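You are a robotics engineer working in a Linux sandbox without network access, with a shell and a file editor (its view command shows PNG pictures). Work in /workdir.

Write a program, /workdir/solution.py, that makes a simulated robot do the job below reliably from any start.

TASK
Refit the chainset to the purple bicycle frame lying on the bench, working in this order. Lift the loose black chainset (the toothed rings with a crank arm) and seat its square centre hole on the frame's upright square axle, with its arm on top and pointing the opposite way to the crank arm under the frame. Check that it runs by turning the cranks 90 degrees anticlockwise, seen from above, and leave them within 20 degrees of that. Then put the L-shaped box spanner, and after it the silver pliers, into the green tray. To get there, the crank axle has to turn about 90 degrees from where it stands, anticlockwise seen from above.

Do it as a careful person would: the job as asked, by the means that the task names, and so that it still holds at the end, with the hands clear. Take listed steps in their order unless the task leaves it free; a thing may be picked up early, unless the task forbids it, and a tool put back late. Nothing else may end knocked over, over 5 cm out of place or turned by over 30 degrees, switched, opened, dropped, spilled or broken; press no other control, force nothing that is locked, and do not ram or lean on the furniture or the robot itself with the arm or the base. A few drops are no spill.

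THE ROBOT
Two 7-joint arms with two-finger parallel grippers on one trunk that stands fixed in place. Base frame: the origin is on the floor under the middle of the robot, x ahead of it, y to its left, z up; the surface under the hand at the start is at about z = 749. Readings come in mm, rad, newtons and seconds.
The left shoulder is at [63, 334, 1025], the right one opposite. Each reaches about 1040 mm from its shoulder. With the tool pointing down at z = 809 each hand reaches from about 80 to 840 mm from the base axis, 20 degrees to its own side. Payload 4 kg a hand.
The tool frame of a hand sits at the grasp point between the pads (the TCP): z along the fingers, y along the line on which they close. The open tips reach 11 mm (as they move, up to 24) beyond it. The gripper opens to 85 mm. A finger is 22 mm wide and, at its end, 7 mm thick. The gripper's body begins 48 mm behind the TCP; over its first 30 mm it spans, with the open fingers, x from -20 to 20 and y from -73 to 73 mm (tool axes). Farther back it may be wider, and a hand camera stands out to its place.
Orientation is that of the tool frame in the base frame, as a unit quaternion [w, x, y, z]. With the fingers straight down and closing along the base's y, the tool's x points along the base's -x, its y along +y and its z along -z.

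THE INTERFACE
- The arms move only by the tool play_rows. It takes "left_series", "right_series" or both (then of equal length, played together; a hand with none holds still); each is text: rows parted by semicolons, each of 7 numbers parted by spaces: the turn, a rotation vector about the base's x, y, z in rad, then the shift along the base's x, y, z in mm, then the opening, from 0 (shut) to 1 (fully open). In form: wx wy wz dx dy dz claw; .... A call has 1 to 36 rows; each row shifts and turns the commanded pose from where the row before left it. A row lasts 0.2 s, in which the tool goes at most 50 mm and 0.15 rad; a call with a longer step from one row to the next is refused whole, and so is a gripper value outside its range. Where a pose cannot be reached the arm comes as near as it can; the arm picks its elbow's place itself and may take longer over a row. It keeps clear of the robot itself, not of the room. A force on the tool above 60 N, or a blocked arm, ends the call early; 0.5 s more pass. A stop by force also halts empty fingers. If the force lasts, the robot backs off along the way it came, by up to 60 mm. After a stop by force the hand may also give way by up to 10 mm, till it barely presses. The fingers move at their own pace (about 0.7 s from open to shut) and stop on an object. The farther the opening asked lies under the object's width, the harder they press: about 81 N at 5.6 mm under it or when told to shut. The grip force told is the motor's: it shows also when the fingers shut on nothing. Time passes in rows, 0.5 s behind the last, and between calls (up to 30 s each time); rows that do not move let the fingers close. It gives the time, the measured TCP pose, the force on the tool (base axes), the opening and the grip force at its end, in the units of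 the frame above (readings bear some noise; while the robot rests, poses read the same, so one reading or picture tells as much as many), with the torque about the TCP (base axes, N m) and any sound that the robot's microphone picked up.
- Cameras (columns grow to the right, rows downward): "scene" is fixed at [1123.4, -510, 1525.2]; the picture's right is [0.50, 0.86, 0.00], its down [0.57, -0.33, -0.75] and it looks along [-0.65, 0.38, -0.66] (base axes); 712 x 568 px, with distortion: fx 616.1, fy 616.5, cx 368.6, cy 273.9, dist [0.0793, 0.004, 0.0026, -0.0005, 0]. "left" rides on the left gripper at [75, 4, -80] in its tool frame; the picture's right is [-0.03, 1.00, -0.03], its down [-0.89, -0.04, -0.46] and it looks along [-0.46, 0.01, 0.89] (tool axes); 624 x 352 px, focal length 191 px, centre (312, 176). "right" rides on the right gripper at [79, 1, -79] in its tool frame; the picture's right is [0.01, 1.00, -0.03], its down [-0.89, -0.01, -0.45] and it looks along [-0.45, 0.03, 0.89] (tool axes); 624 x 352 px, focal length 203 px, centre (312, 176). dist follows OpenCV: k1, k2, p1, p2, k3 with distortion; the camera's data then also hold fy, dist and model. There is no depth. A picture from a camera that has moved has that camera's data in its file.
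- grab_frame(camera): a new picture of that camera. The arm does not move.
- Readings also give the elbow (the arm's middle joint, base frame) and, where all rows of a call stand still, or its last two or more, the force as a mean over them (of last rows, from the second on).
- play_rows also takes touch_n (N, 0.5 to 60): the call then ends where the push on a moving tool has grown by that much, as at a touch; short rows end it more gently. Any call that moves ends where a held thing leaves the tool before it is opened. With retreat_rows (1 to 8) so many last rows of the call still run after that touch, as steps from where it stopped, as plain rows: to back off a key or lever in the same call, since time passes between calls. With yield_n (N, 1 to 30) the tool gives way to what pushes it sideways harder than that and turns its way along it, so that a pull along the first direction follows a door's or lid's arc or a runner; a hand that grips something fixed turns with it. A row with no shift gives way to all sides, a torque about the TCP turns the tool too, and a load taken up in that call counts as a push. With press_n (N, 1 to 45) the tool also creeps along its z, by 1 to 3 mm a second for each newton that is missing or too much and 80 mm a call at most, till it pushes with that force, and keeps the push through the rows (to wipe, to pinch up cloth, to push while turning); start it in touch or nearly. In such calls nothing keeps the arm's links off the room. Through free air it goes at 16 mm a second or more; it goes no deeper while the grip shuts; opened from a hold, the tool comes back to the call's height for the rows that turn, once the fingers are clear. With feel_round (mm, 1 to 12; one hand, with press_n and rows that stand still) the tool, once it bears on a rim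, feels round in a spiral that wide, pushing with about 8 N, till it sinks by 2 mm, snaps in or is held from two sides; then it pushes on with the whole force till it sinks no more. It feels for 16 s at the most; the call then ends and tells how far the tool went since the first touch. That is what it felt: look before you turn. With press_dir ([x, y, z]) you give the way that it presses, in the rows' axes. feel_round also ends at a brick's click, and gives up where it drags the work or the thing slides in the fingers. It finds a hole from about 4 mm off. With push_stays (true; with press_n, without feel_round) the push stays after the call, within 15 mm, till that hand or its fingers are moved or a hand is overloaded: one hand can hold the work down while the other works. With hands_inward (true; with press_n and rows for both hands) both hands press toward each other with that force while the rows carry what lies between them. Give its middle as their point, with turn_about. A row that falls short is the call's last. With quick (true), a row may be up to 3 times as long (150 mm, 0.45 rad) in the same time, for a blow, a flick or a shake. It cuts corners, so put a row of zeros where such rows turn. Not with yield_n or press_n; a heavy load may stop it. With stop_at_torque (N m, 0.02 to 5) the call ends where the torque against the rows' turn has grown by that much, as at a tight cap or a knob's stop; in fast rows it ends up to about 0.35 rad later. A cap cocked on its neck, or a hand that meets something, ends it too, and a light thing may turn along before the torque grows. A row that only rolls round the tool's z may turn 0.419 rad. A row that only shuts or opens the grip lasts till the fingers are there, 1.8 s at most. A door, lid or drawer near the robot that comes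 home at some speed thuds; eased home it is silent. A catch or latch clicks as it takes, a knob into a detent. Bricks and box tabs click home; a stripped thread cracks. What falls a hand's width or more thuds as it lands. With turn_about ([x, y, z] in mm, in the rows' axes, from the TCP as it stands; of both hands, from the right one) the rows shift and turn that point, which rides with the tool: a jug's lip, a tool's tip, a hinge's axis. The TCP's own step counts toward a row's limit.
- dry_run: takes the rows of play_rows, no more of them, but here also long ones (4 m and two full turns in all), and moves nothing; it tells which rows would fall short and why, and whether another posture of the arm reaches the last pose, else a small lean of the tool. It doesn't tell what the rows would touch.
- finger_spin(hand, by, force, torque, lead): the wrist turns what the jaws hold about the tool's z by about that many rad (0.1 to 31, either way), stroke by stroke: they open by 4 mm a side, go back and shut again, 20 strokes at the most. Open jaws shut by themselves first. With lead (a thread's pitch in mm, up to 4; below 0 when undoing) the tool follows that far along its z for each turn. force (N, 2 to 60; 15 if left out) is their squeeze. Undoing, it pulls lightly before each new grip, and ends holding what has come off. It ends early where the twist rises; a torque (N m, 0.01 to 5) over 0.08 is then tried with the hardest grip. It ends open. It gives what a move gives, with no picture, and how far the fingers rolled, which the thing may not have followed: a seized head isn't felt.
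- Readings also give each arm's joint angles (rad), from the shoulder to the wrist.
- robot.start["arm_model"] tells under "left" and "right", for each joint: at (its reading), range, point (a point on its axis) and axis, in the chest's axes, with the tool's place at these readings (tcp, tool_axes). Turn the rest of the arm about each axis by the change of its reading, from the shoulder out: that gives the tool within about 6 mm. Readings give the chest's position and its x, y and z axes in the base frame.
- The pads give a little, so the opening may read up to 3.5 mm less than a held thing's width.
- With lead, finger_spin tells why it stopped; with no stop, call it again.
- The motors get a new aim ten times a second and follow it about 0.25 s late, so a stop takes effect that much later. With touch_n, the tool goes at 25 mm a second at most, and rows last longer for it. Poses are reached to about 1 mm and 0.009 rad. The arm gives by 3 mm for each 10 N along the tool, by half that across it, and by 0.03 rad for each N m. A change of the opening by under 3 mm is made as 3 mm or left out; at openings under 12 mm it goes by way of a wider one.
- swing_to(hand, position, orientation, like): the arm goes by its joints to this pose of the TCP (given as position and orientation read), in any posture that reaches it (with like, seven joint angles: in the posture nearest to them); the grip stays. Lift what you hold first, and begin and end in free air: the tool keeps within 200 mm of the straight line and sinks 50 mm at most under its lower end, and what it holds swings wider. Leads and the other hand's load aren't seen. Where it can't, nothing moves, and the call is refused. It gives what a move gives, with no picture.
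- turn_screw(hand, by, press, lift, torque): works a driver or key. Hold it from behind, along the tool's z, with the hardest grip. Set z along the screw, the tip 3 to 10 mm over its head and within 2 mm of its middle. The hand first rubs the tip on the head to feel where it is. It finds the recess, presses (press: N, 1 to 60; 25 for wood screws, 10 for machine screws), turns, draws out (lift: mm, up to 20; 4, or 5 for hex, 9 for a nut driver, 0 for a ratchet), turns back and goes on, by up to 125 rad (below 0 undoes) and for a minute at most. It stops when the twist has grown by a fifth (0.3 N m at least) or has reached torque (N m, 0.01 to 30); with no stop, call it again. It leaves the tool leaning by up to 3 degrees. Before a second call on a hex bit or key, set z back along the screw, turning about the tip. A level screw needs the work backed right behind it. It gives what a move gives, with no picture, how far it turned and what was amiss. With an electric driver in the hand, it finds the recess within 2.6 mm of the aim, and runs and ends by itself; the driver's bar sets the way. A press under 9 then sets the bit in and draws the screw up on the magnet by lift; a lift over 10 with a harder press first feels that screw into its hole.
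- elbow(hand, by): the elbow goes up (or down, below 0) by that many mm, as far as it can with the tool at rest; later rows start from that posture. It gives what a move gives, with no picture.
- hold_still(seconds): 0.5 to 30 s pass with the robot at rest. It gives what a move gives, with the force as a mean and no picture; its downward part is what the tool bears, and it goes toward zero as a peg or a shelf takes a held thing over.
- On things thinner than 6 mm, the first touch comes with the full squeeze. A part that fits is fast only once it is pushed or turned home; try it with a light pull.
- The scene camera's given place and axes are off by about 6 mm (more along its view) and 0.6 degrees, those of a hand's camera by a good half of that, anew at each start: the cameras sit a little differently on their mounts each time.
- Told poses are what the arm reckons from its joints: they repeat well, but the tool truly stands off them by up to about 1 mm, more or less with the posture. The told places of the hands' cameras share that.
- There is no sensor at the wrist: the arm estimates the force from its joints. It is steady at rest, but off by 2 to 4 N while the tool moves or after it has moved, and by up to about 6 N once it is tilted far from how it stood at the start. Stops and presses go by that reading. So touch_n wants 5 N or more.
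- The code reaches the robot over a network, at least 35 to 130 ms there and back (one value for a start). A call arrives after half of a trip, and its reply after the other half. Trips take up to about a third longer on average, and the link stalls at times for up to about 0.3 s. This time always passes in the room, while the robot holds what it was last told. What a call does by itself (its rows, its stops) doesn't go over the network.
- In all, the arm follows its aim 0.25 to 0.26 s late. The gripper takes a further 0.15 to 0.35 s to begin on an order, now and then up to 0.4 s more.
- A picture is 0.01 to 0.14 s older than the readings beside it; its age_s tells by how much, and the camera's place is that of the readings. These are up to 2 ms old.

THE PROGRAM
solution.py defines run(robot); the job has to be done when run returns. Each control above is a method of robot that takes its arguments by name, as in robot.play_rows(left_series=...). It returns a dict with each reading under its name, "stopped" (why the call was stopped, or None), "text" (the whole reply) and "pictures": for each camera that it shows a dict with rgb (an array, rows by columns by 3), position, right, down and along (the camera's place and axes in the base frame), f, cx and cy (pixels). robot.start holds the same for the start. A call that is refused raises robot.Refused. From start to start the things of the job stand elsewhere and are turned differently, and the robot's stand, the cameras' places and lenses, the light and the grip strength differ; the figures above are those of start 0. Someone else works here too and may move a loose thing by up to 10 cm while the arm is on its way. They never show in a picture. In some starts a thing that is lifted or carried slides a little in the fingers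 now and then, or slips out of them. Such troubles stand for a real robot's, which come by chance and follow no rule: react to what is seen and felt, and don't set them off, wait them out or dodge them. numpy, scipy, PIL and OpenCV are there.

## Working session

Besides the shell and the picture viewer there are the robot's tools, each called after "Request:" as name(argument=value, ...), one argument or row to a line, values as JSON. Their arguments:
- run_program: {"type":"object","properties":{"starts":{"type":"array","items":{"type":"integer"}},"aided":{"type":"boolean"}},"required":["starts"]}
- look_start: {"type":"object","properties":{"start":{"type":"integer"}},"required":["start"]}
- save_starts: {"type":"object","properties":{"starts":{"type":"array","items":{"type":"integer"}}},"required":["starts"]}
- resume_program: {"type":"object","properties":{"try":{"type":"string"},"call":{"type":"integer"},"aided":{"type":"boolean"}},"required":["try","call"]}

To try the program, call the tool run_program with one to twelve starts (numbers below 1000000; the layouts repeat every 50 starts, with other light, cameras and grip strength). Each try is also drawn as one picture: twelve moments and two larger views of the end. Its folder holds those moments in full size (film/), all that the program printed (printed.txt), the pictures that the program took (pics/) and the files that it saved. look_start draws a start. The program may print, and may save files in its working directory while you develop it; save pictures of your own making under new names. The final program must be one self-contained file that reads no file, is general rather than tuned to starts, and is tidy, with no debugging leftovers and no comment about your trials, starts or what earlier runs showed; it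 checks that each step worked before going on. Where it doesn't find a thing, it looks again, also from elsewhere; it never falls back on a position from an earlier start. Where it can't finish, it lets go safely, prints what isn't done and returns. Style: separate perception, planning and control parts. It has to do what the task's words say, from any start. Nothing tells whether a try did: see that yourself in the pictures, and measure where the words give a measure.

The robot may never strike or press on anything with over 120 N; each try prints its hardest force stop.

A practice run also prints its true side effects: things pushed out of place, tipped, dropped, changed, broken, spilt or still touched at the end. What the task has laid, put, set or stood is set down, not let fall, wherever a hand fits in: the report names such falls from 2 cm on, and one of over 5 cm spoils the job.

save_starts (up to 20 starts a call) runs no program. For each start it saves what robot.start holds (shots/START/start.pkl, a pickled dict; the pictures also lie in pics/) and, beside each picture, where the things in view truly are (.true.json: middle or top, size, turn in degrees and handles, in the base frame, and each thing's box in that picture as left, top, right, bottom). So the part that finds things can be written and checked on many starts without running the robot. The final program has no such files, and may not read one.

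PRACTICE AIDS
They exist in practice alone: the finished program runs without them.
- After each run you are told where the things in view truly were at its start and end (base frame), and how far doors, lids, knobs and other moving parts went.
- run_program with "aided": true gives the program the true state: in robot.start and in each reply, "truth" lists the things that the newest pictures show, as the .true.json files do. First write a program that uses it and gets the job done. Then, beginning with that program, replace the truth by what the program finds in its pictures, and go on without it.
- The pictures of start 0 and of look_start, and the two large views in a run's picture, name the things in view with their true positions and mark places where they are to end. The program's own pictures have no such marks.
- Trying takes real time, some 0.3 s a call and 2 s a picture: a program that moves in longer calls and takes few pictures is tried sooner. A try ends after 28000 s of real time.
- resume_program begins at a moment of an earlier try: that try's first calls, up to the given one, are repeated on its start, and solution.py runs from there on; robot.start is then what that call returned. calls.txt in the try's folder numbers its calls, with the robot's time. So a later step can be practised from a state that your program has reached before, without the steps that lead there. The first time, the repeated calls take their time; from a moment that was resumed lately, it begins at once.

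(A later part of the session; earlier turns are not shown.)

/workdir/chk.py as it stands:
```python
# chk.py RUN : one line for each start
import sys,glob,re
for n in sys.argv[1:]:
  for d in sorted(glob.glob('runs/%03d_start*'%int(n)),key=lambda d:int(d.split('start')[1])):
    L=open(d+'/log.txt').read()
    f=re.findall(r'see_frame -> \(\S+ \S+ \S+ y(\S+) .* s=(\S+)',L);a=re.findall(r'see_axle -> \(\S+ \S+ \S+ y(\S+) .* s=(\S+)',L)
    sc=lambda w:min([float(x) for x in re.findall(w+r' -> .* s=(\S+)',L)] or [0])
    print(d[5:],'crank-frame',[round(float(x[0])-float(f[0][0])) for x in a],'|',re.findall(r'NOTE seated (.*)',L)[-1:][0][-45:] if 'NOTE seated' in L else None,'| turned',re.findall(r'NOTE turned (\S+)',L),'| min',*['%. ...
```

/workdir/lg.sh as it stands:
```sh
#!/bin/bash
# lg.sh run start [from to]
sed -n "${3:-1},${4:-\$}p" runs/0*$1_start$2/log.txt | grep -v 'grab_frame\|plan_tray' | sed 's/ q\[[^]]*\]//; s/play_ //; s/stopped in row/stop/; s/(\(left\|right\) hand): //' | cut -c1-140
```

Request:
run_program(
  starts=[101,103,109,110,111,113,115,119,128,135,138,139],
)

```text
start 101: the program ran to its end; ended at 253 s after 126 calls; force stops 0; side effects: none; picture: runs/026_start101/film.png
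truly, at the start (base frame, mm): crank axle middle [707.0, 142.0, 825.0], turned to 4.5 degrees (shut 0.0, open 360.0); box spanner middle [379.0, -151.0, 770.0], turned -92.0 degrees; tool tray middle [428.0, 519.0, 778.0], turned -74.0 degrees; pliers middle [395.0, -386.0, 763.0], turned 134.0 degrees; crank bolt middle [511.0, 91.0, 769.0], turned -93.0 degrees; chainset middle [637.0, -63.0, 831.0], turned -83.0 degrees
truly, at the end (base frame, mm): crank axle middle [742.0, 188.0, 825.0], turned to 97.4 degrees (shut 0.0, open 360.0); box spanner middle [422.0, 510.0, 774.0], turned -73.0 degrees; tool tray middle [428.0, 519.0, 778.0], turned -74.0 degrees; pliers middle [463.0, 490.0, 767.0], turned -162.0 degrees; derailleur cage middle [481.0, 668.0, 884.0], turned to -0.0 degrees (shut 0.0, open 70.0); swing arm middle [702.0, 423.0, 861.0], turned to -0.0 degrees (shut 0.0, open 4.0); pedal middle [498.0, -550.0, 769.0], turned -2.0 degrees; pedal platform middle [496.0, -606.0, 769.0], turned to 0.0 degrees (shut 0.0, open 360.0); spare pedal middle [415.0, -560.0, 769.0], turned 4.0 degrees; spare pedal platform middle [418.0, -616.0, 769.0], turned to 0.0 degrees (shut 0.0, open 360.0); pliers handle middle [467.0, 483.0, 767.0], turned to -6.0 degrees (shut -6.0, open 32.0); grease brush middle [627.0, -677.0, 764.0], turned -33.0 degrees; rack bolt middle [487.0, -768.0, 766.0], turned -122.0 degrees; rack bolt middle [526.0, -788.0, 766.0], turned -110.0 degrees
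truly, parts that move: crank axle turns from 0 (shut) to 360 (open) degrees: 4.5 at the start, 4.5 to 97.4 on the way, 97.4 at the end; pedal platform turns from 0 (shut) to 360 (open) degrees: 0 at the start, 0 to 0 on the way, 0 at the end; spare pedal platform turns from 0 (shut) to 360 (open) degrees: 0 at the start, 0 to 0 on the way, 0 at the end; pliers handle turns from -6 (shut) to 32 (open) degrees: -0 at the start, -6 to -0 on the way, -6 at the end; swing arm turns from 0 (shut) to 4 (open) degrees: -0 at the start, -0 to -0 on the way, -0 at the end; eighth length of chain turns from -100 (shut) to 100 (open) degrees: 0 at the start, 0 to 0 on the way, 0 at the end; seventh length of chain turns from -100 (shut) to 100 (open) degrees: 0 at the start, 0 to 0 on the way, 0 at the end; sixth length of chain turns from -100 (shut) to 100 (open) degrees: -0 at the start, -0 to -0 on the way, -0 at the end
Done: getting the arms ready
Done: seating the chainset
Done: turning the cranks
Done: putting the box spanner into the tray
Setback: the left arm stopped: stopped in row 4 (left hand): the held thing left the tool; the commanded pose is now the measured one
Done: putting the pliers into the tray

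start 103: the program ran to its end; ended at 313 s after 148 calls; force stops 0; side effects: none; picture: runs/026_start103/film.png
truly, at the start (base frame, mm): crank axle middle [743.0, 58.0, 810.0], turned to 4.4 degrees (shut 0.0, open 360.0); box spanner middle [407.0, -226.0, 755.0], turned -94.0 degrees; tool tray middle [504.0, 176.0, 762.0], turned -168.0 degrees; pliers middle [595.0, -471.0, 747.0], turned -80.0 degrees; derailleur cage middle [530.0, 590.0, 868.0], turned to -0.0 degrees (shut 0.0, open 70.0); chainset middle [681.0, -160.0, 816.0], turned -89.0 degrees
truly, at the end (base frame, mm): crank axle middle [779.0, 103.0, 810.0], turned to 96.0 degrees (shut 0.0, open 360.0); box spanner middle [495.0, 185.0, 759.0], turned -168.0 degrees; tool tray middle [504.0, 176.0, 762.0], turned -168.0 degrees; pliers middle [470.0, 141.0, 751.0], turned 105.0 degrees; derailleur cage middle [530.0, 591.0, 868.0], turned to -0.0 degrees (shut 0.0, open 70.0); pedal middle [489.0, -673.0, 753.0], turned 11.0 degrees; spare pedal middle [419.0, -643.0, 753.0], turned -42.0 degrees; pedal platform middle [500.0, -728.0, 753.0], turned to 0.0 degrees (shut 0.0, open 360.0); spare pedal platform middle [382.0, -684.0, 753.0], turned to 0.0 degrees (shut 0.0, open 360.0); swing arm middle [745.0, 340.0, 845.0], turned to -0.0 degrees (shut 0.0, open 4.0)
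truly, parts that move: crank axle turns from 0 (shut) to 360 (open) degrees: 4.4 at the start, 3.5 to 96.1 on the way, 96 at the end; derailleur cage turns from 0 (shut) to 70 (open) degrees: -0 at the start, -0 to -0 on the way, -0 at the end; pliers handle turns from -6 (shut) to 32 (open) degrees: -0 at the start, -6 to -0 on the way, -6 at the end; pedal platform turns from 0 (shut) to 360 (open) degrees: 0 at the start, 0 to 0 on the way, 0 at the end; spare pedal platform turns from 0 (shut) to 360 (open) degrees: 0 at the start, 0 to 0 on the way, 0 at the end; swing arm turns from 0 (shut) to 4 (open) degrees: -0 at the start, -0 to -0 on the way, -0 at the end; ninth length of chain turns from -100 (shut) to 100 (open) degrees: -0 at the start, -0 to -0 on the way, -0 at the end; tenth length of chain turns from -100 (shut) to 100 (open) degrees: -0 at the start, -0 to -0 on the way, -0 at the end
Done: getting the arms ready
Done: seating the chainset
Done: turning the cranks
Setback: the right arm stopped: stopped in row 9 (right hand): the held thing left the tool; the commanded pose is now the measured one
Done: putting the box spanner into the tray
Setback: the right arm stopped: stopped in row 16 (right hand): the held thing left the tool; the commanded pose is now the measured one
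Setback: the right arm stopped: stopped in row 24 (right hand): the held thing left the tool; the commanded pose is now the measured one
Done: putting the pliers into the tray

start 109: the program ran to its end; ended at 877 s after 317 calls; force stops 0; side effects: none; picture: runs/026_start109/film.png
truly, at the start (base frame, mm): crank axle middle [650.0, -7.0, 815.0], turned to 4.5 degrees (shut 0.0, open 360.0); box spanner middle [286.0, -253.0, 760.0], turned -99.0 degrees; tool tray middle [470.0, 205.0, 767.0], turned 150.0 degrees; pliers middle [341.0, -563.0, 752.0], turned 45.0 degrees; swing arm middle [682.0, 273.0, 851.0], turned to -0.0 degrees (shut 0.0, open 4.0); crank bolt middle [444.0, -47.0, 759.0], turned -90.0 degrees; chainset middle [558.0, -200.0, 821.0], turned -94.0 degrees
truly, at the end (base frame, mm): crank axle middle [691.0, 30.0, 815.0], turned to 90.4 degrees (shut 0.0, open 360.0); box spanner middle [286.0, -253.0, 760.0], turned -99.0 degrees; tool tray middle [470.0, 205.0, 767.0], turned 150.0 degrees; pliers middle [341.0, -563.0, 752.0], turned 45.0 degrees; derailleur cage middle [496.0, 546.0, 873.0], turned to -0.0 degrees (shut 0.0, open 70.0); pliers handle middle [332.0, -560.0, 753.0], turned to -0.0 degrees (shut -6.0, open 32.0); pedal middle [340.0, -660.0, 758.0], turned 22.0 degrees; bearing cone middle [662.0, -646.0, 754.0], turned 56.0 degrees; pedal platform middle [361.0, -711.0, 758.0], turned to 0.0 degrees (shut 0.0, open 360.0)
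truly, parts that move: crank axle turns from 0 (shut) to 360 (open) degrees: 4.5 at the start, -2 to 90.5 on the way, 90.4 at the end; swing arm turns from 0 (shut) to 4 (open) degrees: -0 at the start, -0 to -0 on the way, -0 at the end; pliers handle turns from -6 (shut) to 32 (open) degrees: -0 at the start, -0 to -0 on the way, -0 at the end; pedal platform turns from 0 (shut) to 360 (open) degrees: 0 at the start, 0 to 0 on the way, 0 at the end; derailleur cage turns from 0 (shut) to 70 (open) degrees: -0 at the start, -0 to -0 on the way, -0 at the end; ninth length of chain turns from -100 (shut) to 100 (open) degrees: -0 at the start, -0 to -0 on the way, -0 at the end; tenth length of chain turns from -100 (shut) to 100 (open) degrees: -0 at the start, -0 to -0 on the way, -0 at the end; eighth length of chain turns from -100 (shut) to 100 (open) degrees: 0 at the start, 0 to 0 on the way, 0 at the end
Done: getting the arms ready
Done: seating the chainset
Done: turning the cranks
Setback: the box spanner is nowhere to be seen
Setback: the box spanner is nowhere to be seen
Setback: the box spanner is nowhere to be seen
Setback: the box spanner is nowhere to be seen
Setback: the box spanner is nowhere to be seen
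Setback: the box spanner is nowhere to be seen
Setback: the box spanner is nowhere to be seen
Setback: the box spanner is nowhere to be seen
Setback: the box spanner is nowhere to be seen
Setback: the box spanner is nowhere to be seen
Setback: the box spanner is nowhere to be seen
Setback: the box spanner is nowhere to be seen
NOT done: putting the box spanner into the tray
NOT done: putting the pliers into the tray

start 110: the program ran to its end; ended at 532 s after 218 calls; force stops 0; side effects: none; picture: runs/026_start110/film.png
truly, at the start (base frame, mm): crank axle middle [648.0, 24.0, 820.0], turned to 0.1 degrees (shut 0.0, open 360.0); box spanner middle [310.0, -252.0, 762.0], turned -94.0 degrees; tool tray middle [483.0, 264.0, 770.0], turned -11.0 degrees; pliers middle [500.0, -500.0, 755.0], turned 119.0 degrees; crank bolt middle [449.0, -9.0, 761.0], turned -94.0 degrees; chainset middle [613.0, -178.0, 823.0], turned -95.0 degrees; duct tape middle [596.0, -241.0, 774.0], turned -94.0 degrees; swing arm middle [660.0, 306.0, 857.0], turned to -0.0 degrees (shut 0.0, open 4.0)
truly, at the end (base frame, mm): crank axle middle [689.0, 67.0, 820.0], turned to 93.0 degrees (shut 0.0, open 360.0); box spanner middle [436.0, 257.0, 766.0], turned -11.0 degrees; tool tray middle [483.0, 264.0, 770.0], turned -11.0 degrees; pliers middle [462.0, 287.0, 759.0], turned -99.0 degrees; derailleur cage middle [452.0, 562.0, 881.0], turned to -0.0 degrees (shut 0.0, open 70.0); pedal middle [410.0, -679.0, 761.0], turned 56.0 degrees; swing arm middle [661.0, 307.0, 857.0], turned to -0.0 degrees (shut 0.0, open 4.0); pedal platform middle [456.0, -710.0, 761.0], turned to 0.0 degrees (shut 0.0, open 360.0)
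truly, parts that move: crank axle turns from 0 (shut) to 360 (open) degrees: 0.1 at the start, -1.4 to 93 on the way, 93 at the end; swing arm turns from 0 (shut) to 4 (open) degrees: -0 at the start, -0 to -0 on the way, -0 at the end; pliers handle turns from -6 (shut) to 32 (open) degrees: -0 at the start, -6 to -0 on the way, -6 at the end; pedal platform turns from 0 (shut) to 360 (open) degrees: 0 at the start, 0 to 0 on the way, 0 at the end; derailleur cage turns from 0 (shut) to 70 (open) degrees: -0 at the start, -0 to -0 on the way, -0 at the end; fourth length of chain turns from -100 (shut) to 100 (open) degrees: 0 at the start, 0 to 0 on the way, 0 at the end; sixth length of chain turns from -100 (shut) to 100 (open) degrees: -0 at the start, -0 to -0 on the way, -0 at the end; seventh length of chain turns from -100 (shut) to 100 (open) degrees: 0 at the start, 0 to 0 on the way, 0 at the end
Done: getting the arms ready
Setback: the right arm stopped: stopped in row 6 (right hand): the held thing left the tool; the commanded pose is now the measured one
Done: seating the chainset
Done: turning the cranks
Setback: the box spanner is nowhere to be seen
Setback: the box spanner is nowhere to be seen
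Done: putting the box spanner into the tray
Setback: the right arm stopped: stopped in row 3 (right hand): the held thing left the tool; the commanded pose is now the measured one
Setback: the left arm stopped: stopped in row 12 (left hand): the held thing left the tool; the commanded pose is now the measured one
Done: putting the pliers into the tray

start 111: the program ran to its end; ended at 190 s after 97 calls; force stops 0; side effects: none; picture: runs/026_start111/film.png
truly, at the start (base frame, mm): crank axle middle [652.0, 110.0, 814.0], turned to 4.5 degrees (shut 0.0, open 360.0); box spanner middle [342.0, -200.0, 759.0], turned -88.0 degrees; tool tray middle [385.0, 197.0, 767.0], turned 11.0 degrees; pliers middle [540.0, -343.0, 752.0], turned -69.0 degrees; crank bolt middle [456.0, 43.0, 758.0], turned -84.0 degrees
truly, at the end (base frame, mm): crank axle middle [685.0, 158.0, 814.0], turned to 97.1 degrees (shut 0.0, open 360.0); box spanner middle [370.0, 197.0, 763.0], turned -169.0 degrees; tool tray middle [385.0, 197.0, 767.0], turned 11.0 degrees; pliers middle [330.0, 157.0, 756.0], turned -78.0 degrees; derailleur cage middle [395.0, 622.0, 873.0], turned to -0.0 degrees (shut 0.0, open 70.0); swing arm middle [630.0, 391.0, 850.0], turned to -0.0 degrees (shut 0.0, open 4.0); pedal middle [540.0, -583.0, 758.0], turned -37.0 degrees; pedal platform middle [507.0, -627.0, 758.0], turned to 0.0 degrees (shut 0.0, open 360.0); spare pedal middle [412.0, -623.0, 758.0], turned -43.0 degrees; spare pedal platform middle [373.0, -663.0, 758.0], turned to 0.0 degrees (shut 0.0, open 360.0); grease brush middle [657.0, -700.0, 753.0], turned -123.0 degrees
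truly, parts that move: crank axle turns from 0 (shut) to 360 (open) degrees: 4.5 at the start, 4.5 to 97.2 on the way, 97.1 at the end; pedal platform turns from 0 (shut) to 360 (open) degrees: 0 at the start, 0 to 0 on the way, 0 at the end; spare pedal platform turns from 0 (shut) to 360 (open) degrees: 0 at the start, 0 to 0 on the way, 0 at the end; swing arm turns from 0 (shut) to 4 (open) degrees: -0 at the start, -0 to -0 on the way, -0 at the end; eighth length of chain turns from -100 (shut) to 100 (open) degrees: 0 at the start, 0 to 0 on the way, 0 at the end; ninth length of chain turns from -100 (shut) to 100 (open) degrees: -0 at the start, -0 to -0 on the way, -0 at the end; pliers handle turns from -6 (shut) to 32 (open) degrees: -0 at the start, -6 to -0 on the way, -6 at the end; seventh length of chain turns from -100 (shut) to 100 (open) degrees: 0 at the start, 0 to 0 on the way, 0 at the end
Done: getting the arms ready
Done: seating the chainset
Done: turning the cranks
Done: putting the box spanner into the tray
Done: putting the pliers into the tray

start 113: the program ran to its end; ended at 858 s after 312 calls; force stops 0; side effects: none; picture: runs/026_start113/film.png
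truly, at the start (base frame, mm): crank axle middle [667.0, -49.0, 814.0], turned to 4.5 degrees (shut 0.0, open 360.0); box spanner middle [299.0, -288.0, 759.0], turned -101.0 degrees; tool tray middle [356.0, 48.0, 766.0], turned -99.0 degrees; pliers middle [439.0, -524.0, 751.0], turned -71.0 degrees; chainset middle [567.0, -258.0, 820.0], turned -99.0 degrees; swing arm middle [704.0, 230.0, 849.0], turned to -0.0 degrees (shut 0.0, open 4.0); duct tape middle [557.0, -324.0, 770.0], turned -95.0 degrees; pliers handle middle [445.0, -518.0, 751.0], turned to -0.0 degrees (shut -6.0, open 32.0); crank bolt middle [459.0, -81.0, 758.0], turned -92.0 degrees
truly, at the end (base frame, mm): crank axle middle [709.0, -8.0, 813.0], turned to 98.2 degrees (shut 0.0, open 360.0); box spanner middle [299.0, -288.0, 759.0], turned -101.0 degrees; tool tray middle [356.0, 48.0, 766.0], turned -99.0 degrees; pliers middle [439.0, -524.0, 751.0], turned -71.0 degrees; pliers handle middle [445.0, -518.0, 751.0], turned to -0.0 degrees (shut -6.0, open 32.0); bearing cone middle [643.0, -707.0, 752.0], turned -54.0 degrees
truly, parts that move: crank axle turns from 0 (shut) to 360 (open) degrees: 4.5 at the start, 4.5 to 98.2 on the way, 98.2 at the end; swing arm turns from 0 (shut) to 4 (open) degrees: -0 at the start, -0 to -0 on the way, -0 at the end; pliers handle turns from -6 (shut) to 32 (open) degrees: -0 at the start, -0 to -0 on the way, -0 at the end; derailleur cage turns from 0 (shut) to 70 (open) degrees: -0 at the start, -0 to -0 on the way, -0 at the end; ninth length of chain turns from -100 (shut) to 100 (open) degrees: -0 at the start, -0 to -0 on the way, -0 at the end; tenth length of chain turns from -100 (shut) to 100 (open) degrees: -0 at the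 start, -0 to -0 on the way, -0 at the end; eighth length of chain turns from -100 (shut) to 100 (open) degrees: 0 at the start, 0 to 0 on the way, 0 at the end; seventh length of chain turns from -100 (shut) to 100 (open) degrees: 0 at the start, 0 to 0 on the way, 0 at the end
Done: getting the arms ready
Done: seating the chainset
Done: turning the cranks
Setback: the box spanner is nowhere to be seen
Setback: the box spanner is nowhere to be seen
Setback: the box spanner is nowhere to be seen
Setback: the box spanner is nowhere to be seen
Setback: the box spanner is nowhere to be seen
Setback: the box spanner is nowhere to be seen
Setback: the box spanner is nowhere to be seen
Setback: the box spanner is nowhere to be seen
Setback: the box spanner is nowhere to be seen
Setback: the box spanner is nowhere to be seen
Setback: the box spanner is nowhere to be seen
Setback: the box spanner is nowhere to be seen
NOT done: putting the box spanner into the tray
NOT done: putting the pliers into the tray

start 115: the program ran to its end; ended at 390 s after 167 calls; force stops 0; side effects: none; picture: runs/026_start115/film.png
truly, at the start (base frame, mm): crank axle middle [658.0, 86.0, 813.0], turned to 4.5 degrees (shut 0.0, open 360.0); box spanner middle [327.0, -204.0, 758.0], turned -93.0 degrees; tool tray middle [433.0, 298.0, 766.0], turned -76.0 degrees; pliers middle [520.0, -313.0, 751.0], turned -89.0 degrees; chainset middle [569.0, -137.0, 819.0], turned -108.0 degrees; crank bolt middle [452.0, 27.0, 757.0], turned -85.0 degrees; swing arm middle [655.0, 367.0, 849.0], turned to -0.0 degrees (shut 0.0, open 4.0); duct tape middle [561.0, -203.0, 770.0], turned -106.0 degrees; pliers handle middle [527.0, -309.0, 751.0], turned to -0.0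 degrees (shut -6.0, open 32.0)
truly, at the end (base frame, mm): crank axle middle [693.0, 133.0, 813.0], turned to 98.6 degrees (shut 0.0, open 360.0); box spanner middle [327.0, -204.0, 758.0], turned -93.0 degrees; tool tray middle [433.0, 298.0, 766.0], turned -76.0 degrees; pliers middle [520.0, -313.0, 751.0], turned -89.0 degrees; derailleur cage middle [436.0, 614.0, 871.0], turned to -0.0 degrees (shut 0.0, open 70.0); swing arm middle [655.0, 367.0, 849.0], turned to -0.0 degrees (shut 0.0, open 4.0); pedal middle [454.0, -656.0, 757.0], turned 11.0 degrees; pedal platform middle [464.0, -711.0, 757.0], turned to 0.0 degrees (shut 0.0, open 360.0); spare pedal middle [363.0, -646.0, 757.0], turned -2.0 degrees; spare pedal platform middle [361.0, -701.0, 757.0], turned to 0.0 degrees (shut 0.0, open 360.0); grease brush middle [614.0, -731.0, 752.0], turned -56.0 degrees
truly, parts that move: crank axle turns from 0 (shut) to 360 (open) degrees: 4.5 at the start, 4.5 to 98.6 on the way, 98.6 at the end; swing arm turns from 0 (shut) to 4 (open) degrees: -0 at the start, -0 to -0 on the way, -0 at the end; pliers handle turns from -6 (shut) to 32 (open) degrees: -0 at the start, -0 to -0 on the way, -0 at the end; pedal platform turns from 0 (shut) to 360 (open) degrees: 0 at the start, 0 to 0 on the way, 0 at the end; spare pedal platform turns from 0 (shut) to 360 (open) degrees: 0 at the start, 0 to 0 on the way, 0 at the end; derailleur cage turns from 0 (shut) to 70 (open) degrees: -0 at the start, -0 to -0 on the way, -0 at the end; ninth length of chain turns from -100 (shut) to 100 (open) degrees: -0 at the start, -0 to -0 on the way, -0 at the end; tenth length of chain turns from -100 (shut) to 100 (open) degrees: -0 at the start, -0 to -0 on the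 way, -0 at the end
Done: getting the arms ready
Done: seating the chainset
Done: turning the cranks
Setback: the box spanner is no longer where it was seen
Setback: the box spanner is no longer where it was seen
Setback: the box spanner is no longer where it was seen
Setback: the box spanner is no longer where it was seen
Setback: the box spanner is no longer where it was seen
Setback: the box spanner is no longer where it was seen
Setback: the box spanner is no longer where it was seen
Setback: the box spanner is no longer where it was seen
Setback: the box spanner is no longer where it was seen
Setback: the box spanner is no longer where it was seen
Setback: the box spanner is no longer where it was seen
Setback: the box spanner is no longer where it was seen
NOT done: putting the box spanner into the tray
NOT done: putting the pliers into the tray

start 119: the program ran to its end; ended at 228 s after 110 calls; force stops 0; side effects: none; picture: runs/026_start119/film.png
truly, at the start (base frame, mm): crank axle middle [688.0, 176.0, 812.0], turned to 4.5 degrees (shut 0.0, open 360.0); box spanner middle [370.0, -139.0, 757.0], turned -89.0 degrees; tool tray middle [566.0, 378.0, 765.0], turned -17.0 degrees; pliers middle [424.0, -338.0, 750.0], turned 143.0 degrees; chainset middle [637.0, -48.0, 818.0], turned -74.0 degrees; crank bolt middle [491.0, 108.0, 756.0], turned -87.0 degrees; duct tape middle [662.0, -101.0, 769.0], turned -71.0 degrees; pliers handle middle [422.0, -347.0, 750.0], turned to -0.0 degrees (shut -6.0, open 32.0)
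truly, at the end (base frame, mm): crank axle middle [722.0, 223.0, 812.0], turned to 96.9 degrees (shut 0.0, open 360.0); box spanner middle [529.0, 372.0, 761.0], turned -16.0 degrees; tool tray middle [566.0, 378.0, 765.0], turned -17.0 degrees; pliers middle [524.0, 409.0, 754.0], turned -116.0 degrees; derailleur cage middle [448.0, 696.0, 871.0], turned to -0.0 degrees (shut 0.0, open 70.0); swing arm middle [675.0, 457.0, 848.0], turned to -0.0 degrees (shut 0.0, open 4.0); spare pedal middle [478.0, -569.0, 756.0], turned -39.0 degrees; pedal platform middle [565.0, -590.0, 756.0], turned to 0.0 degrees (shut 0.0, open 360.0); pedal middle [570.0, -535.0, 756.0], turned -6.0 degrees; spare pedal platform middle [444.0, -612.0, 756.0], turned to 0.0 degrees (shut 0.0, open 360.0); pliers handle middle [531.0, 407.0, 754.0], turned to -6.0 degrees (shut -6.0, open 32.0); grease brush middle [687.0, -630.0, 751.0], turned -102.0 degrees; chainset middle [643.0, 208.0, 929.0], turned 11.0 degrees
truly, parts that move: crank axle turns from 0 (shut) to 360 (open) degrees: 4.5 at the start, 4.5 to 96.9 on the way, 96.9 at the end; pliers handle turns from -6 (shut) to 32 (open) degrees: -0 at the start, -6 to -0 on the way, -6 at the end; pedal platform turns from 0 (shut) to 360 (open) degrees: 0 at the start, 0 to 0 on the way, 0 at the end; spare pedal platform turns from 0 (shut) to 360 (open) degrees: 0 at the start, 0 to 0 on the way, 0 at the end; swing arm turns from 0 (shut) to 4 (open) degrees: -0 at the start, -0 to -0 on the way, -0 at the end; eighth length of chain turns from -100 (shut) to 100 (open) degrees: 0 at the start, 0 to 0 on the way, 0 at the end; ninth length of chain turns from -100 (shut) to 100 (open) degrees: -0 at the start, -0 to -0 on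 the way, -0 at the end; thirteenth length of chain turns from -100 (shut) to 100 (open) degrees: -0 at the start, -0 to -0 on the way, -0 at the end
Done: getting the arms ready
Done: seating the chainset
Done: turning the cranks
Done: putting the box spanner into the tray
Done: putting the pliers into the tray

start 128: the program ran to its end; ended at 231 s after 102 calls; force stops 0; side effects: none; picture: runs/026_start128/film.png
truly, at the start (base frame, mm): crank axle middle [697.0, 16.0, 817.0], turned to 4.5 degrees (shut 0.0, open 360.0); box spanner middle [344.0, -245.0, 762.0], turned -98.0 degrees; tool tray middle [563.0, 170.0, 769.0], turned 3.0 degrees; pliers middle [537.0, -521.0, 754.0], turned 179.0 degrees; crank bolt middle [490.0, -14.0, 761.0], turned -92.0 degrees; swing arm middle [717.0, 297.0, 852.0], turned to -0.0 degrees (shut 0.0, open 4.0); chainset middle [644.0, -179.0, 823.0], turned -112.0 degrees
truly, at the end (base frame, mm): crank axle middle [737.0, 60.0, 816.0], turned to 98.4 degrees (shut 0.0, open 360.0); box spanner middle [534.0, 149.0, 766.0], turned -174.0 degrees; tool tray middle [563.0, 170.0, 769.0], turned 3.0 degrees; pliers middle [536.0, 213.0, 758.0], turned 100.0 degrees; derailleur cage middle [519.0, 561.0, 875.0], turned to -0.0 degrees (shut 0.0, open 70.0); pedal middle [474.0, -649.0, 760.0], turned -19.0 degrees; pedal platform middle [455.0, -701.0, 760.0], turned to 0.0 degrees (shut 0.0, open 360.0); spare pedal middle [347.0, -663.0, 760.0], turned 0.0 degrees; spare pedal platform middle [347.0, -718.0, 760.0], turned to 0.0 degrees (shut 0.0, open 360.0)
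truly, parts that move: crank axle turns from 0 (shut) to 360 (open) degrees: 4.5 at the start, 4.5 to 98.4 on the way, 98.4 at the end; swing arm turns from 0 (shut) to 4 (open) degrees: -0 at the start, -0 to -0 on the way, -0 at the end; pliers handle turns from -6 (shut) to 32 (open) degrees: -0 at the start, -6 to -0 on the way, -6 at the end; pedal platform turns from 0 (shut) to 360 (open) degrees: 0 at the start, 0 to 0 on the way, 0 at the end; spare pedal platform turns from 0 (shut) to 360 (open) degrees: 0 at the start, 0 to 0 on the way, 0 at the end; derailleur cage turns from 0 (shut) to 70 (open) degrees: -0 at the start, -0 to -0 on the way, -0 at the end; ninth length of chain turns from -100 (shut) to 100 (open) degrees: -0 at the start, -0 to -0 on the way, -0 at the end; tenth length of chain turns from -100 (shut) to 100 (open) degrees: -0 at the start, -0 to -0 on the way, -0 at the end
Done: getting the arms ready
Done: seating the chainset
Done: turning the cranks
Done: putting the box spanner into the tray
Done: putting the pliers into the tray

start 135: the program ran to its end; ended at 291 s after 147 calls; force stops 0; side effects: none; picture: runs/026_start135/film.png
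truly, at the start (base frame, mm): crank axle middle [649.0, 168.0, 817.0], turned to 4.5 degrees (shut 0.0, open 360.0); box spanner middle [346.0, -150.0, 762.0], turned -87.0 degrees; tool tray middle [462.0, 270.0, 770.0], turned -158.0 degrees; pliers middle [436.0, -433.0, 755.0], turned -41.0 degrees; crank bolt middle [465.0, 103.0, 761.0], turned -88.0 degrees; chainset middle [599.0, -30.0, 823.0], turned -87.0 degrees; swing arm middle [621.0, 449.0, 853.0], turned to -0.0 degrees (shut 0.0, open 4.0); duct tape middle [605.0, -105.0, 774.0], turned -82.0 degrees
truly, at the end (base frame, mm): crank axle middle [680.0, 217.0, 817.0], turned to 97.0 degrees (shut 0.0, open 360.0); box spanner middle [457.0, 325.0, 782.0], turned 14.0 degrees; tool tray middle [462.0, 270.0, 770.0], turned -158.0 degrees; pliers middle [411.0, 277.0, 769.0], turned 118.0 degrees; derailleur cage middle [380.0, 675.0, 875.0], turned to -0.0 degrees (shut 0.0, open 70.0); swing arm middle [620.0, 449.0, 853.0], turned to -0.0 degrees (shut 0.0, open 4.0); pedal middle [566.0, -594.0, 761.0], turned 18.0 degrees; pedal platform middle [582.0, -646.0, 761.0], turned to 0.0 degrees (shut 0.0, open 360.0); spare pedal middle [392.0, -613.0, 761.0], turned -38.0 degrees; spare pedal platform middle [358.0, -657.0, 761.0], turned to 0.0 degrees (shut 0.0, open 360.0); grease brush middle [680.0, -556.0, 756.0], turned -99.0 degrees; chainset middle [602.0, 199.0, 934.0], turned 14.0 degrees; rack bolt middle [490.0, -778.0, 758.0], turned -81.0 degrees; rack bolt middle [533.0, -777.0, 758.0], turned -69.0 degrees
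truly, parts that move: crank axle turns from 0 (shut) to 360 (open) degrees: 4.5 at the start, 4.5 to 97 on the way, 97 at the end; swing arm turns from 0 (shut) to 4 (open) degrees: -0 at the start, -0 to -0 on the way, -0 at the end; pedal platform turns from 0 (shut) to 360 (open) degrees: 0 at the start, 0 to 0 on the way, 0 at the end; pliers handle turns from -6 (shut) to 32 (open) degrees: -0 at the start, -6 to 1.9 on the way, 1.9 at the end; spare pedal platform turns from 0 (shut) to 360 (open) degrees: 0 at the start, 0 to 0 on the way, 0 at the end; eighth length of chain turns from -100 (shut) to 100 (open) degrees: 0 at the start, 0 to 0 on the way, 0 at the end; seventh length of chain turns from -100 (shut) to 100 (open) degrees: 0 at the start, 0 to 0 on the way, 0 at the end; sixth length of chain turns from -100 (shut) to 100 (open) degrees: -0 at the start, -0 to -0 on the way, -0 at the end
Done: getting the arms ready
Done: seating the chainset
Done: turning the cranks
Setback: the left arm stopped: stopped in row 9 (left hand): the held thing left the tool; the commanded pose is now the measured one
Done: putting the box spanner into the tray
Setback: the right arm stopped: stopped in row 4 (right hand): the held thing left the tool; the commanded pose is now the measured one
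Done: putting the pliers into the tray

start 138: the program ran to its end; ended at 250 s after 114 calls; force stops 0; side effects: none; picture: runs/026_start138/film.png
truly, at the start (base frame, mm): crank axle middle [664.0, 48.0, 821.0], turned to 4.5 degrees (shut 0.0, open 360.0); box spanner middle [314.0, -218.0, 766.0], turned -97.0 degrees; tool tray middle [501.0, 243.0, 773.0], turned -52.0 degrees; pliers middle [532.0, -420.0, 758.0], turned 43.0 degrees; chainset middle [603.0, -149.0, 827.0], turned -101.0 degrees; duct tape middle [595.0, -224.0, 777.0], turned -99.0 degrees; crank bolt middle [460.0, 2.0, 765.0], turned -87.0 degrees; pliers handle middle [524.0, -417.0, 759.0], turned to -0.0 degrees (shut -6.0, open 32.0); swing arm middle [681.0, 329.0, 856.0], turned to -0.0 degrees (shut 0.0, open 4.0)
truly, at the end (base frame, mm): crank axle middle [703.0, 91.0, 821.0], turned to 97.0 degrees (shut 0.0, open 360.0); box spanner middle [485.0, 257.0, 770.0], turned -51.0 degrees; tool tray middle [501.0, 243.0, 773.0], turned -52.0 degrees; pliers middle [531.0, 244.0, 762.0], turned 40.0 degrees; pedal platform middle [420.0, -673.0, 764.0], turned to 0.0 degrees (shut 0.0, open 360.0); grease brush middle [567.0, -670.0, 759.0], turned -86.0 degrees; pedal middle [379.0, -635.0, 764.0], turned 47.0 degrees; swing arm middle [681.0, 329.0, 856.0], turned to -0.0 degrees (shut 0.0, open 4.0); bearing cone middle [666.0, -601.0, 760.0], turned -70.0 degrees; spare pedal middle [324.0, -615.0, 764.0], turned 3.0 degrees; spare pedal platform middle [327.0, -671.0, 764.0], turned to 0.0 degrees (shut 0.0, open 360.0)
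truly, parts that move: crank axle turns from 0 (shut) to 360 (open) degrees: 4.5 at the start, 4.5 to 97 on the way, 97 at the end; pliers handle turns from -6 (shut) to 32 (open) degrees: -0 at the start, -6 to -0 on the way, -6 at the end; swing arm turns from 0 (shut) to 4 (open) degrees: -0 at the start, -0 to -0 on the way, -0 at the end; pedal platform turns from 0 (shut) to 360 (open) degrees: 0 at the start, 0 to 0 on the way, 0 at the end; spare pedal platform turns from 0 (shut) to 360 (open) degrees: 0 at the start, 0 to 0 on the way, 0 at the end; derailleur cage turns from 0 (shut) to 70 (open) degrees: -0 at the start, -0 to -0 on the way, -0 at the end; ninth length of chain turns from -100 (shut) to 100 (open) degrees: -0 at the start, -0 to -0 on the way, -0 at the end; tenth length of chain turns from -100 (shut) to 100 (open) degrees: -0 at the start, -0 to -0 on the way, -0 at the end
Done: getting the arms ready
Done: seating the chainset
Done: turning the cranks
Done: putting the box spanner into the tray
Done: putting the pliers into the tray

start 139: the program ran to its end; ended at 277 s after 136 calls; force stops 0; side effects: none; picture: runs/026_start139/film.png
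truly, at the start (base frame, mm): crank axle middle [710.0, -50.0, 816.0], turned to -0.0 degrees (shut 0.0, open 360.0); box spanner middle [345.0, -290.0, 761.0], turned -100.0 degrees; tool tray middle [509.0, 359.0, 768.0], turned 95.0 degrees; pliers middle [456.0, -609.0, 753.0], turned -23.0 degrees; chainset middle [617.0, -246.0, 822.0], turned -98.0 degrees; duct tape middle [622.0, -317.0, 772.0], turned -96.0 degrees; crank bolt middle [506.0, -78.0, 760.0], turned -94.0 degrees; pliers handle middle [455.0, -600.0, 753.0], turned to -0.0 degrees (shut -6.0, open 32.0)
truly, at the end (base frame, mm): crank axle middle [755.0, -11.0, 815.0], turned to 92.0 degrees (shut 0.0, open 360.0); box spanner middle [461.0, 336.0, 765.0], turned -98.0 degrees; tool tray middle [510.0, 359.0, 768.0], turned 95.0 degrees; pliers middle [535.0, 327.0, 757.0], turned 6.0 degrees; derailleur cage middle [569.0, 507.0, 874.0], turned to -0.0 degrees (shut 0.0, open 70.0); spare pedal middle [365.0, -715.0, 759.0], turned -8.0 degrees; pedal middle [442.0, -762.0, 759.0], turned 6.0 degrees; bearing cone middle [671.0, -686.0, 755.0], turned -69.0 degrees
truly, parts that move: crank axle turns from 0 (shut) to 360 (open) degrees: -0 at the start, -0.9 to 92 on the way, 92 at the end; pliers handle turns from -6 (shut) to 32 (open) degrees: -0 at the start, -6 to -0 on the way, -6 at the end; swing arm turns from 0 (shut) to 4 (open) degrees: -0 at the start, -0 to -0 on the way, -0 at the end; derailleur cage turns from 0 (shut) to 70 (open) degrees: -0 at the start, -0 to -0 on the way, -0 at the end; ninth length of chain turns from -100 (shut) to 100 (open) degrees: -0 at the start, -0 to -0 on the way, -0 at the end; tenth length of chain turns from -100 (shut) to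 100 (open) degrees: -0 at the start, -0 to -0 on the way, -0 at the end; eighth length of chain turns from -100 (shut) to 100 (open) degrees: 0 at the start, 0 to 0 on the way, 0 at the end; spanner jaw slides from 0 (shut) to 43 (open) mm: 9.7 at the start, 9.7 to 9.7 on the way, 9.7 at the end
Done: getting the arms ready
Done: seating the chainset
Done: turning the cranks
Setback: the right arm stopped: stopped in row 12 (right hand): the held thing left the tool; the commanded pose is now the measured one
Done: putting the box spanner into the tray
Done: putting the pliers into the tray
```

```bash
cd /workdir && python3 chk.py 26 && ./lg.sh 26 109 | tail -60
```

```text
026_start101 crank-frame [-90] | snap [-0.  -0.4 -0.3] | turned ['92.00'] | min 0.42 0.88 0.97 0.84 0.92 0.91 0.85 0.86 | 2nd touch 0
026_start103 crank-frame [-93] | snap [ 0.9 -0.1  0.9] | turned ['92.74'] | min 0.52 0.96 0.93 0.75 0.74 0.59 0.81 0.80 | 2nd touch 0
026_start109 crank-frame [-97] |  [-0.2 -0.8  1.2] | turned ['91.90'] | min 0.56 0.77 0.94 0.71 0.81 0.00 0.68 0.00 | 2nd touch 0
026_start110 crank-frame [-94, -96] | snap [ 0.8 -0.2  1.5] | turned ['91.84'] | min 0.43 0.82 0.83 0.73 0.82 0.58 0.71 0.79 | 2nd touch 1
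026_start111 crank-frame [-90] | snap [ 0.3 -0.2  1.1] | turned ['91.88'] | min 0.51 0.98 0.91 0.80 0.83 0.61 0.78 0.72 | 2nd touch 0
026_start113 crank-frame [-90] | snap [ 0.  -0.1 -0. ] | turned ['92.16'] | min 0.52 0.95 0.82 0.70 0.83 0.00 0.70 0.00 | 2nd touch 0
026_start115 crank-frame [-89] | snap [-0.1  0.5  1.3] | turned ['92.39'] | min 0.53 0.96 0.96 0.71 0.99 0.00 0.72 0.00 | 2nd touch 0
026_start119 crank-frame [-90] | snap [ 0.4 -0.4  0.1] | turned ['91.91'] | min 0.38 0.97 0.98 0.78 0.77 0.51 0.78 0.85 | 2nd touch 0
026_start128 crank-frame [-88] | snap [ 0.3 -0.7  0.9] | turned ['91.44'] | min 0.41 0.79 0.87 0.69 0.62 0.85 0.84 0.77 | 2nd touch 1
026_start135 crank-frame [-90] | snap [ 1.1 -0.8 -1.3] | turned ['91.75'] | min 0.45 0.95 0.89 0.83 0.96 0.57 0.77 0.61 | 2nd touch 1
026_start138 crank-frame [-90] |  [-0.2 -0.4  3. ] | turned ['91.92'] | min 0.48 0.92 0.90 0.73 0.97 0.59 0.76 0.69 | 2nd touch 0
026_start139 crank-frame [-95] | snap [2.4 1.2 1.6] | turned ['91.73'] | min 0.49 0.94 0.82 0.70 0.99 0.85 0.80 0.72 | 2nd touch 0
    rejected (560.7 132.7 751.0 y124.9 t0.0) s=0.11
    see_tool_in_tray -> None  0.9s
289 t794 r n15  (500.5 -560.4 1149.4 y-0.2 t0.1) op85.2 F[0.2, -0.3, 0.7]  
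290 t798 l n15  (419.4 419.5 1079.8 y90.0 t0.3) op85.2 F[0.8, 0.9, 0.8]  
    see_tool -> (267.6 -234.6 748.0 y-100.9 t0.0) s=0.71  2.4s
    rejected (462.5 285.5 751.0 y152.1 t0.0) s=0.45
    see_tool_in_tray -> None  0.9s
292 t806 l n19  (620.2 100.8 1119.9 y-20.1 t19.8) op85.2 F[1.2, 0.3, 1.0]  
    rejected (733.2 309.3 748.0 y-49.6 t0.0) s=0.58
    see_tool -> None  2.3s
    rejected (374.5 181.4 751.0 y-30.3 t0.0) s=0.54
    see_tool_in_tray -> None  0.9s
PRINT Setback: the box spanner is nowhere to be seen
294 t810 l n2  (620.2 100.8 1119.8 y-20.0 t19.9) op85.2 F[1.2, 0.2, 0.9]  
295 t811 r n2  (500.3 -560.0 1149.6 y-0.1 t0.1) op85.2 F[1.1, -0.4, -0.2]  
296 t813 l n7  (468.0 266.6 1130.7 y-0.1 t0.5) op85.2 F[1.7, 0.3, -0.3]  
    see_tray -> (469.1 206.8 748.0 y150.3 t0.0) s=0.90  0.2s
    rejected (269.2 -235.9 748.0 y-103.8 t0.0) s=0.57
    see_tool -> None  2.3s
    rejected (312.1 200.4 751.0 y-135.5 t0.0) s=0.09
    see_tool_in_tray -> None  0.9s
299 t818 l n5  (500.4 150.6 1119.2 y0.0 t0.4) op85.2 F[1.2, 0.6, 0.2]  
    see_tool -> (265.1 -235.5 748.0 y-99.1 t0.0) s=0.83  2.4s
    rejected (406.8 318.5 751.0 y-30.1 t0.0) s=0.46
    see_tool_in_tray -> None  0.9s
301 t825 l n12  (500.5 559.9 1150.8 y0.0 t0.0) op85.2 F[0.4, 0.7, 0.6]  
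302 t827 r n10  (449.9 -250.2 1060.6 y-0.1 t0.2) op85.2 F[-0.2, -1.1, 1.0]  
    see_tool -> (270.1 -239.1 748.0 y-99.8 t0.0) s=0.84  2.3s
    rejected (382.7 183.0 751.0 y-29.9 t0.0) s=0.40
    see_tool_in_tray -> None  0.9s
304 t833 r n8  (620.5 -401.0 1079.8 y0.3 t20.0) op85.2 F[0.0, -1.2, 0.4]  
    rejected (819.8 -457.2 748.0 y34.3 t0.0) s=0.59
    see_tool -> None  2.3s
    rejected (562.6 80.5 751.0 y146.9 t0.0) s=0.25
    see_tool_in_tray -> None  0.9s
306 t840 r n16  (398.7 -599.3 1060.2 y-90.0 t0.1) op85.2 F[-1.0, -1.8, -0.1]  
    see_tool -> (271.8 -242.1 748.0 y-100.5 t0.0) s=0.73  2.3s
    rejected (658.4 195.6 751.0 y150.3 t0.0) s=0.00
    see_tool_in_tray -> None  0.9s
308 t849 r n25  (450.0 -100.2 1079.7 y90.0 t0.3) op85.2 F[0.5, -1.5, -1.5]  
    rejected (325.6 -532.4 748.0 y-63.2 t0.0) s=0.66
    see_tool -> None  2.3s
    rejected (564.5 130.9 751.0 y119.9 t0.0) s=0.11
    see_tool_in_tray -> None  0.9s
310 t856 r n15  (500.1 -559.8 1150.0 y0.1 t0.3) op85.2 F[0.8, -0.4, 0.1]  
311 t860 l n15  (419.8 419.8 1079.4 y90.1 t0.3) op85.2 F[1.6, 0.5, 0.7]  
    see_tool -> (266.6 -241.3 748.0 y-100.4 t0.0) s=0.82  2.2s
    rejected (462.8 285.7 751.0 y151.6 t0.0) s=0.43
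    see_tool_in_tray -> None  0.9s
313 t868 l n19  (620.8 101.4 1120.2 y-19.8 t20.2) op85.2 F[1.0, 0.4, 1.7]  
    rejected (733.2 309.4 748.0 y-49.6 t0.0) s=0.62
    see_tool -> None  2.2s
    rejected (442.8 300.2 751.0 y-30.6 t0.0) s=0.50
    see_tool_in_tray -> None  0.9s
PRINT Setback: the box spanner is nowhere to be seen
315 t872 l n2  (620.8 101.4 1120.2 y-19.8 t20.2) op85.2 F[1.0, 0.3, 1.7]  
316 t873 r n2  (500.1 -560.1 1150.0 y0.2 t0.3) op85.2 F[1.7, 0.7, -0.4]  
PRINT NOT done: putting the box spanner into the tray
PRINT NOT done: putting the pliers into the tray
317 t877 l n13  (500.0 559.8 1150.1 y-0.0 t0.4) op85.2 F[0.5, 0.5, 1.0]  
```

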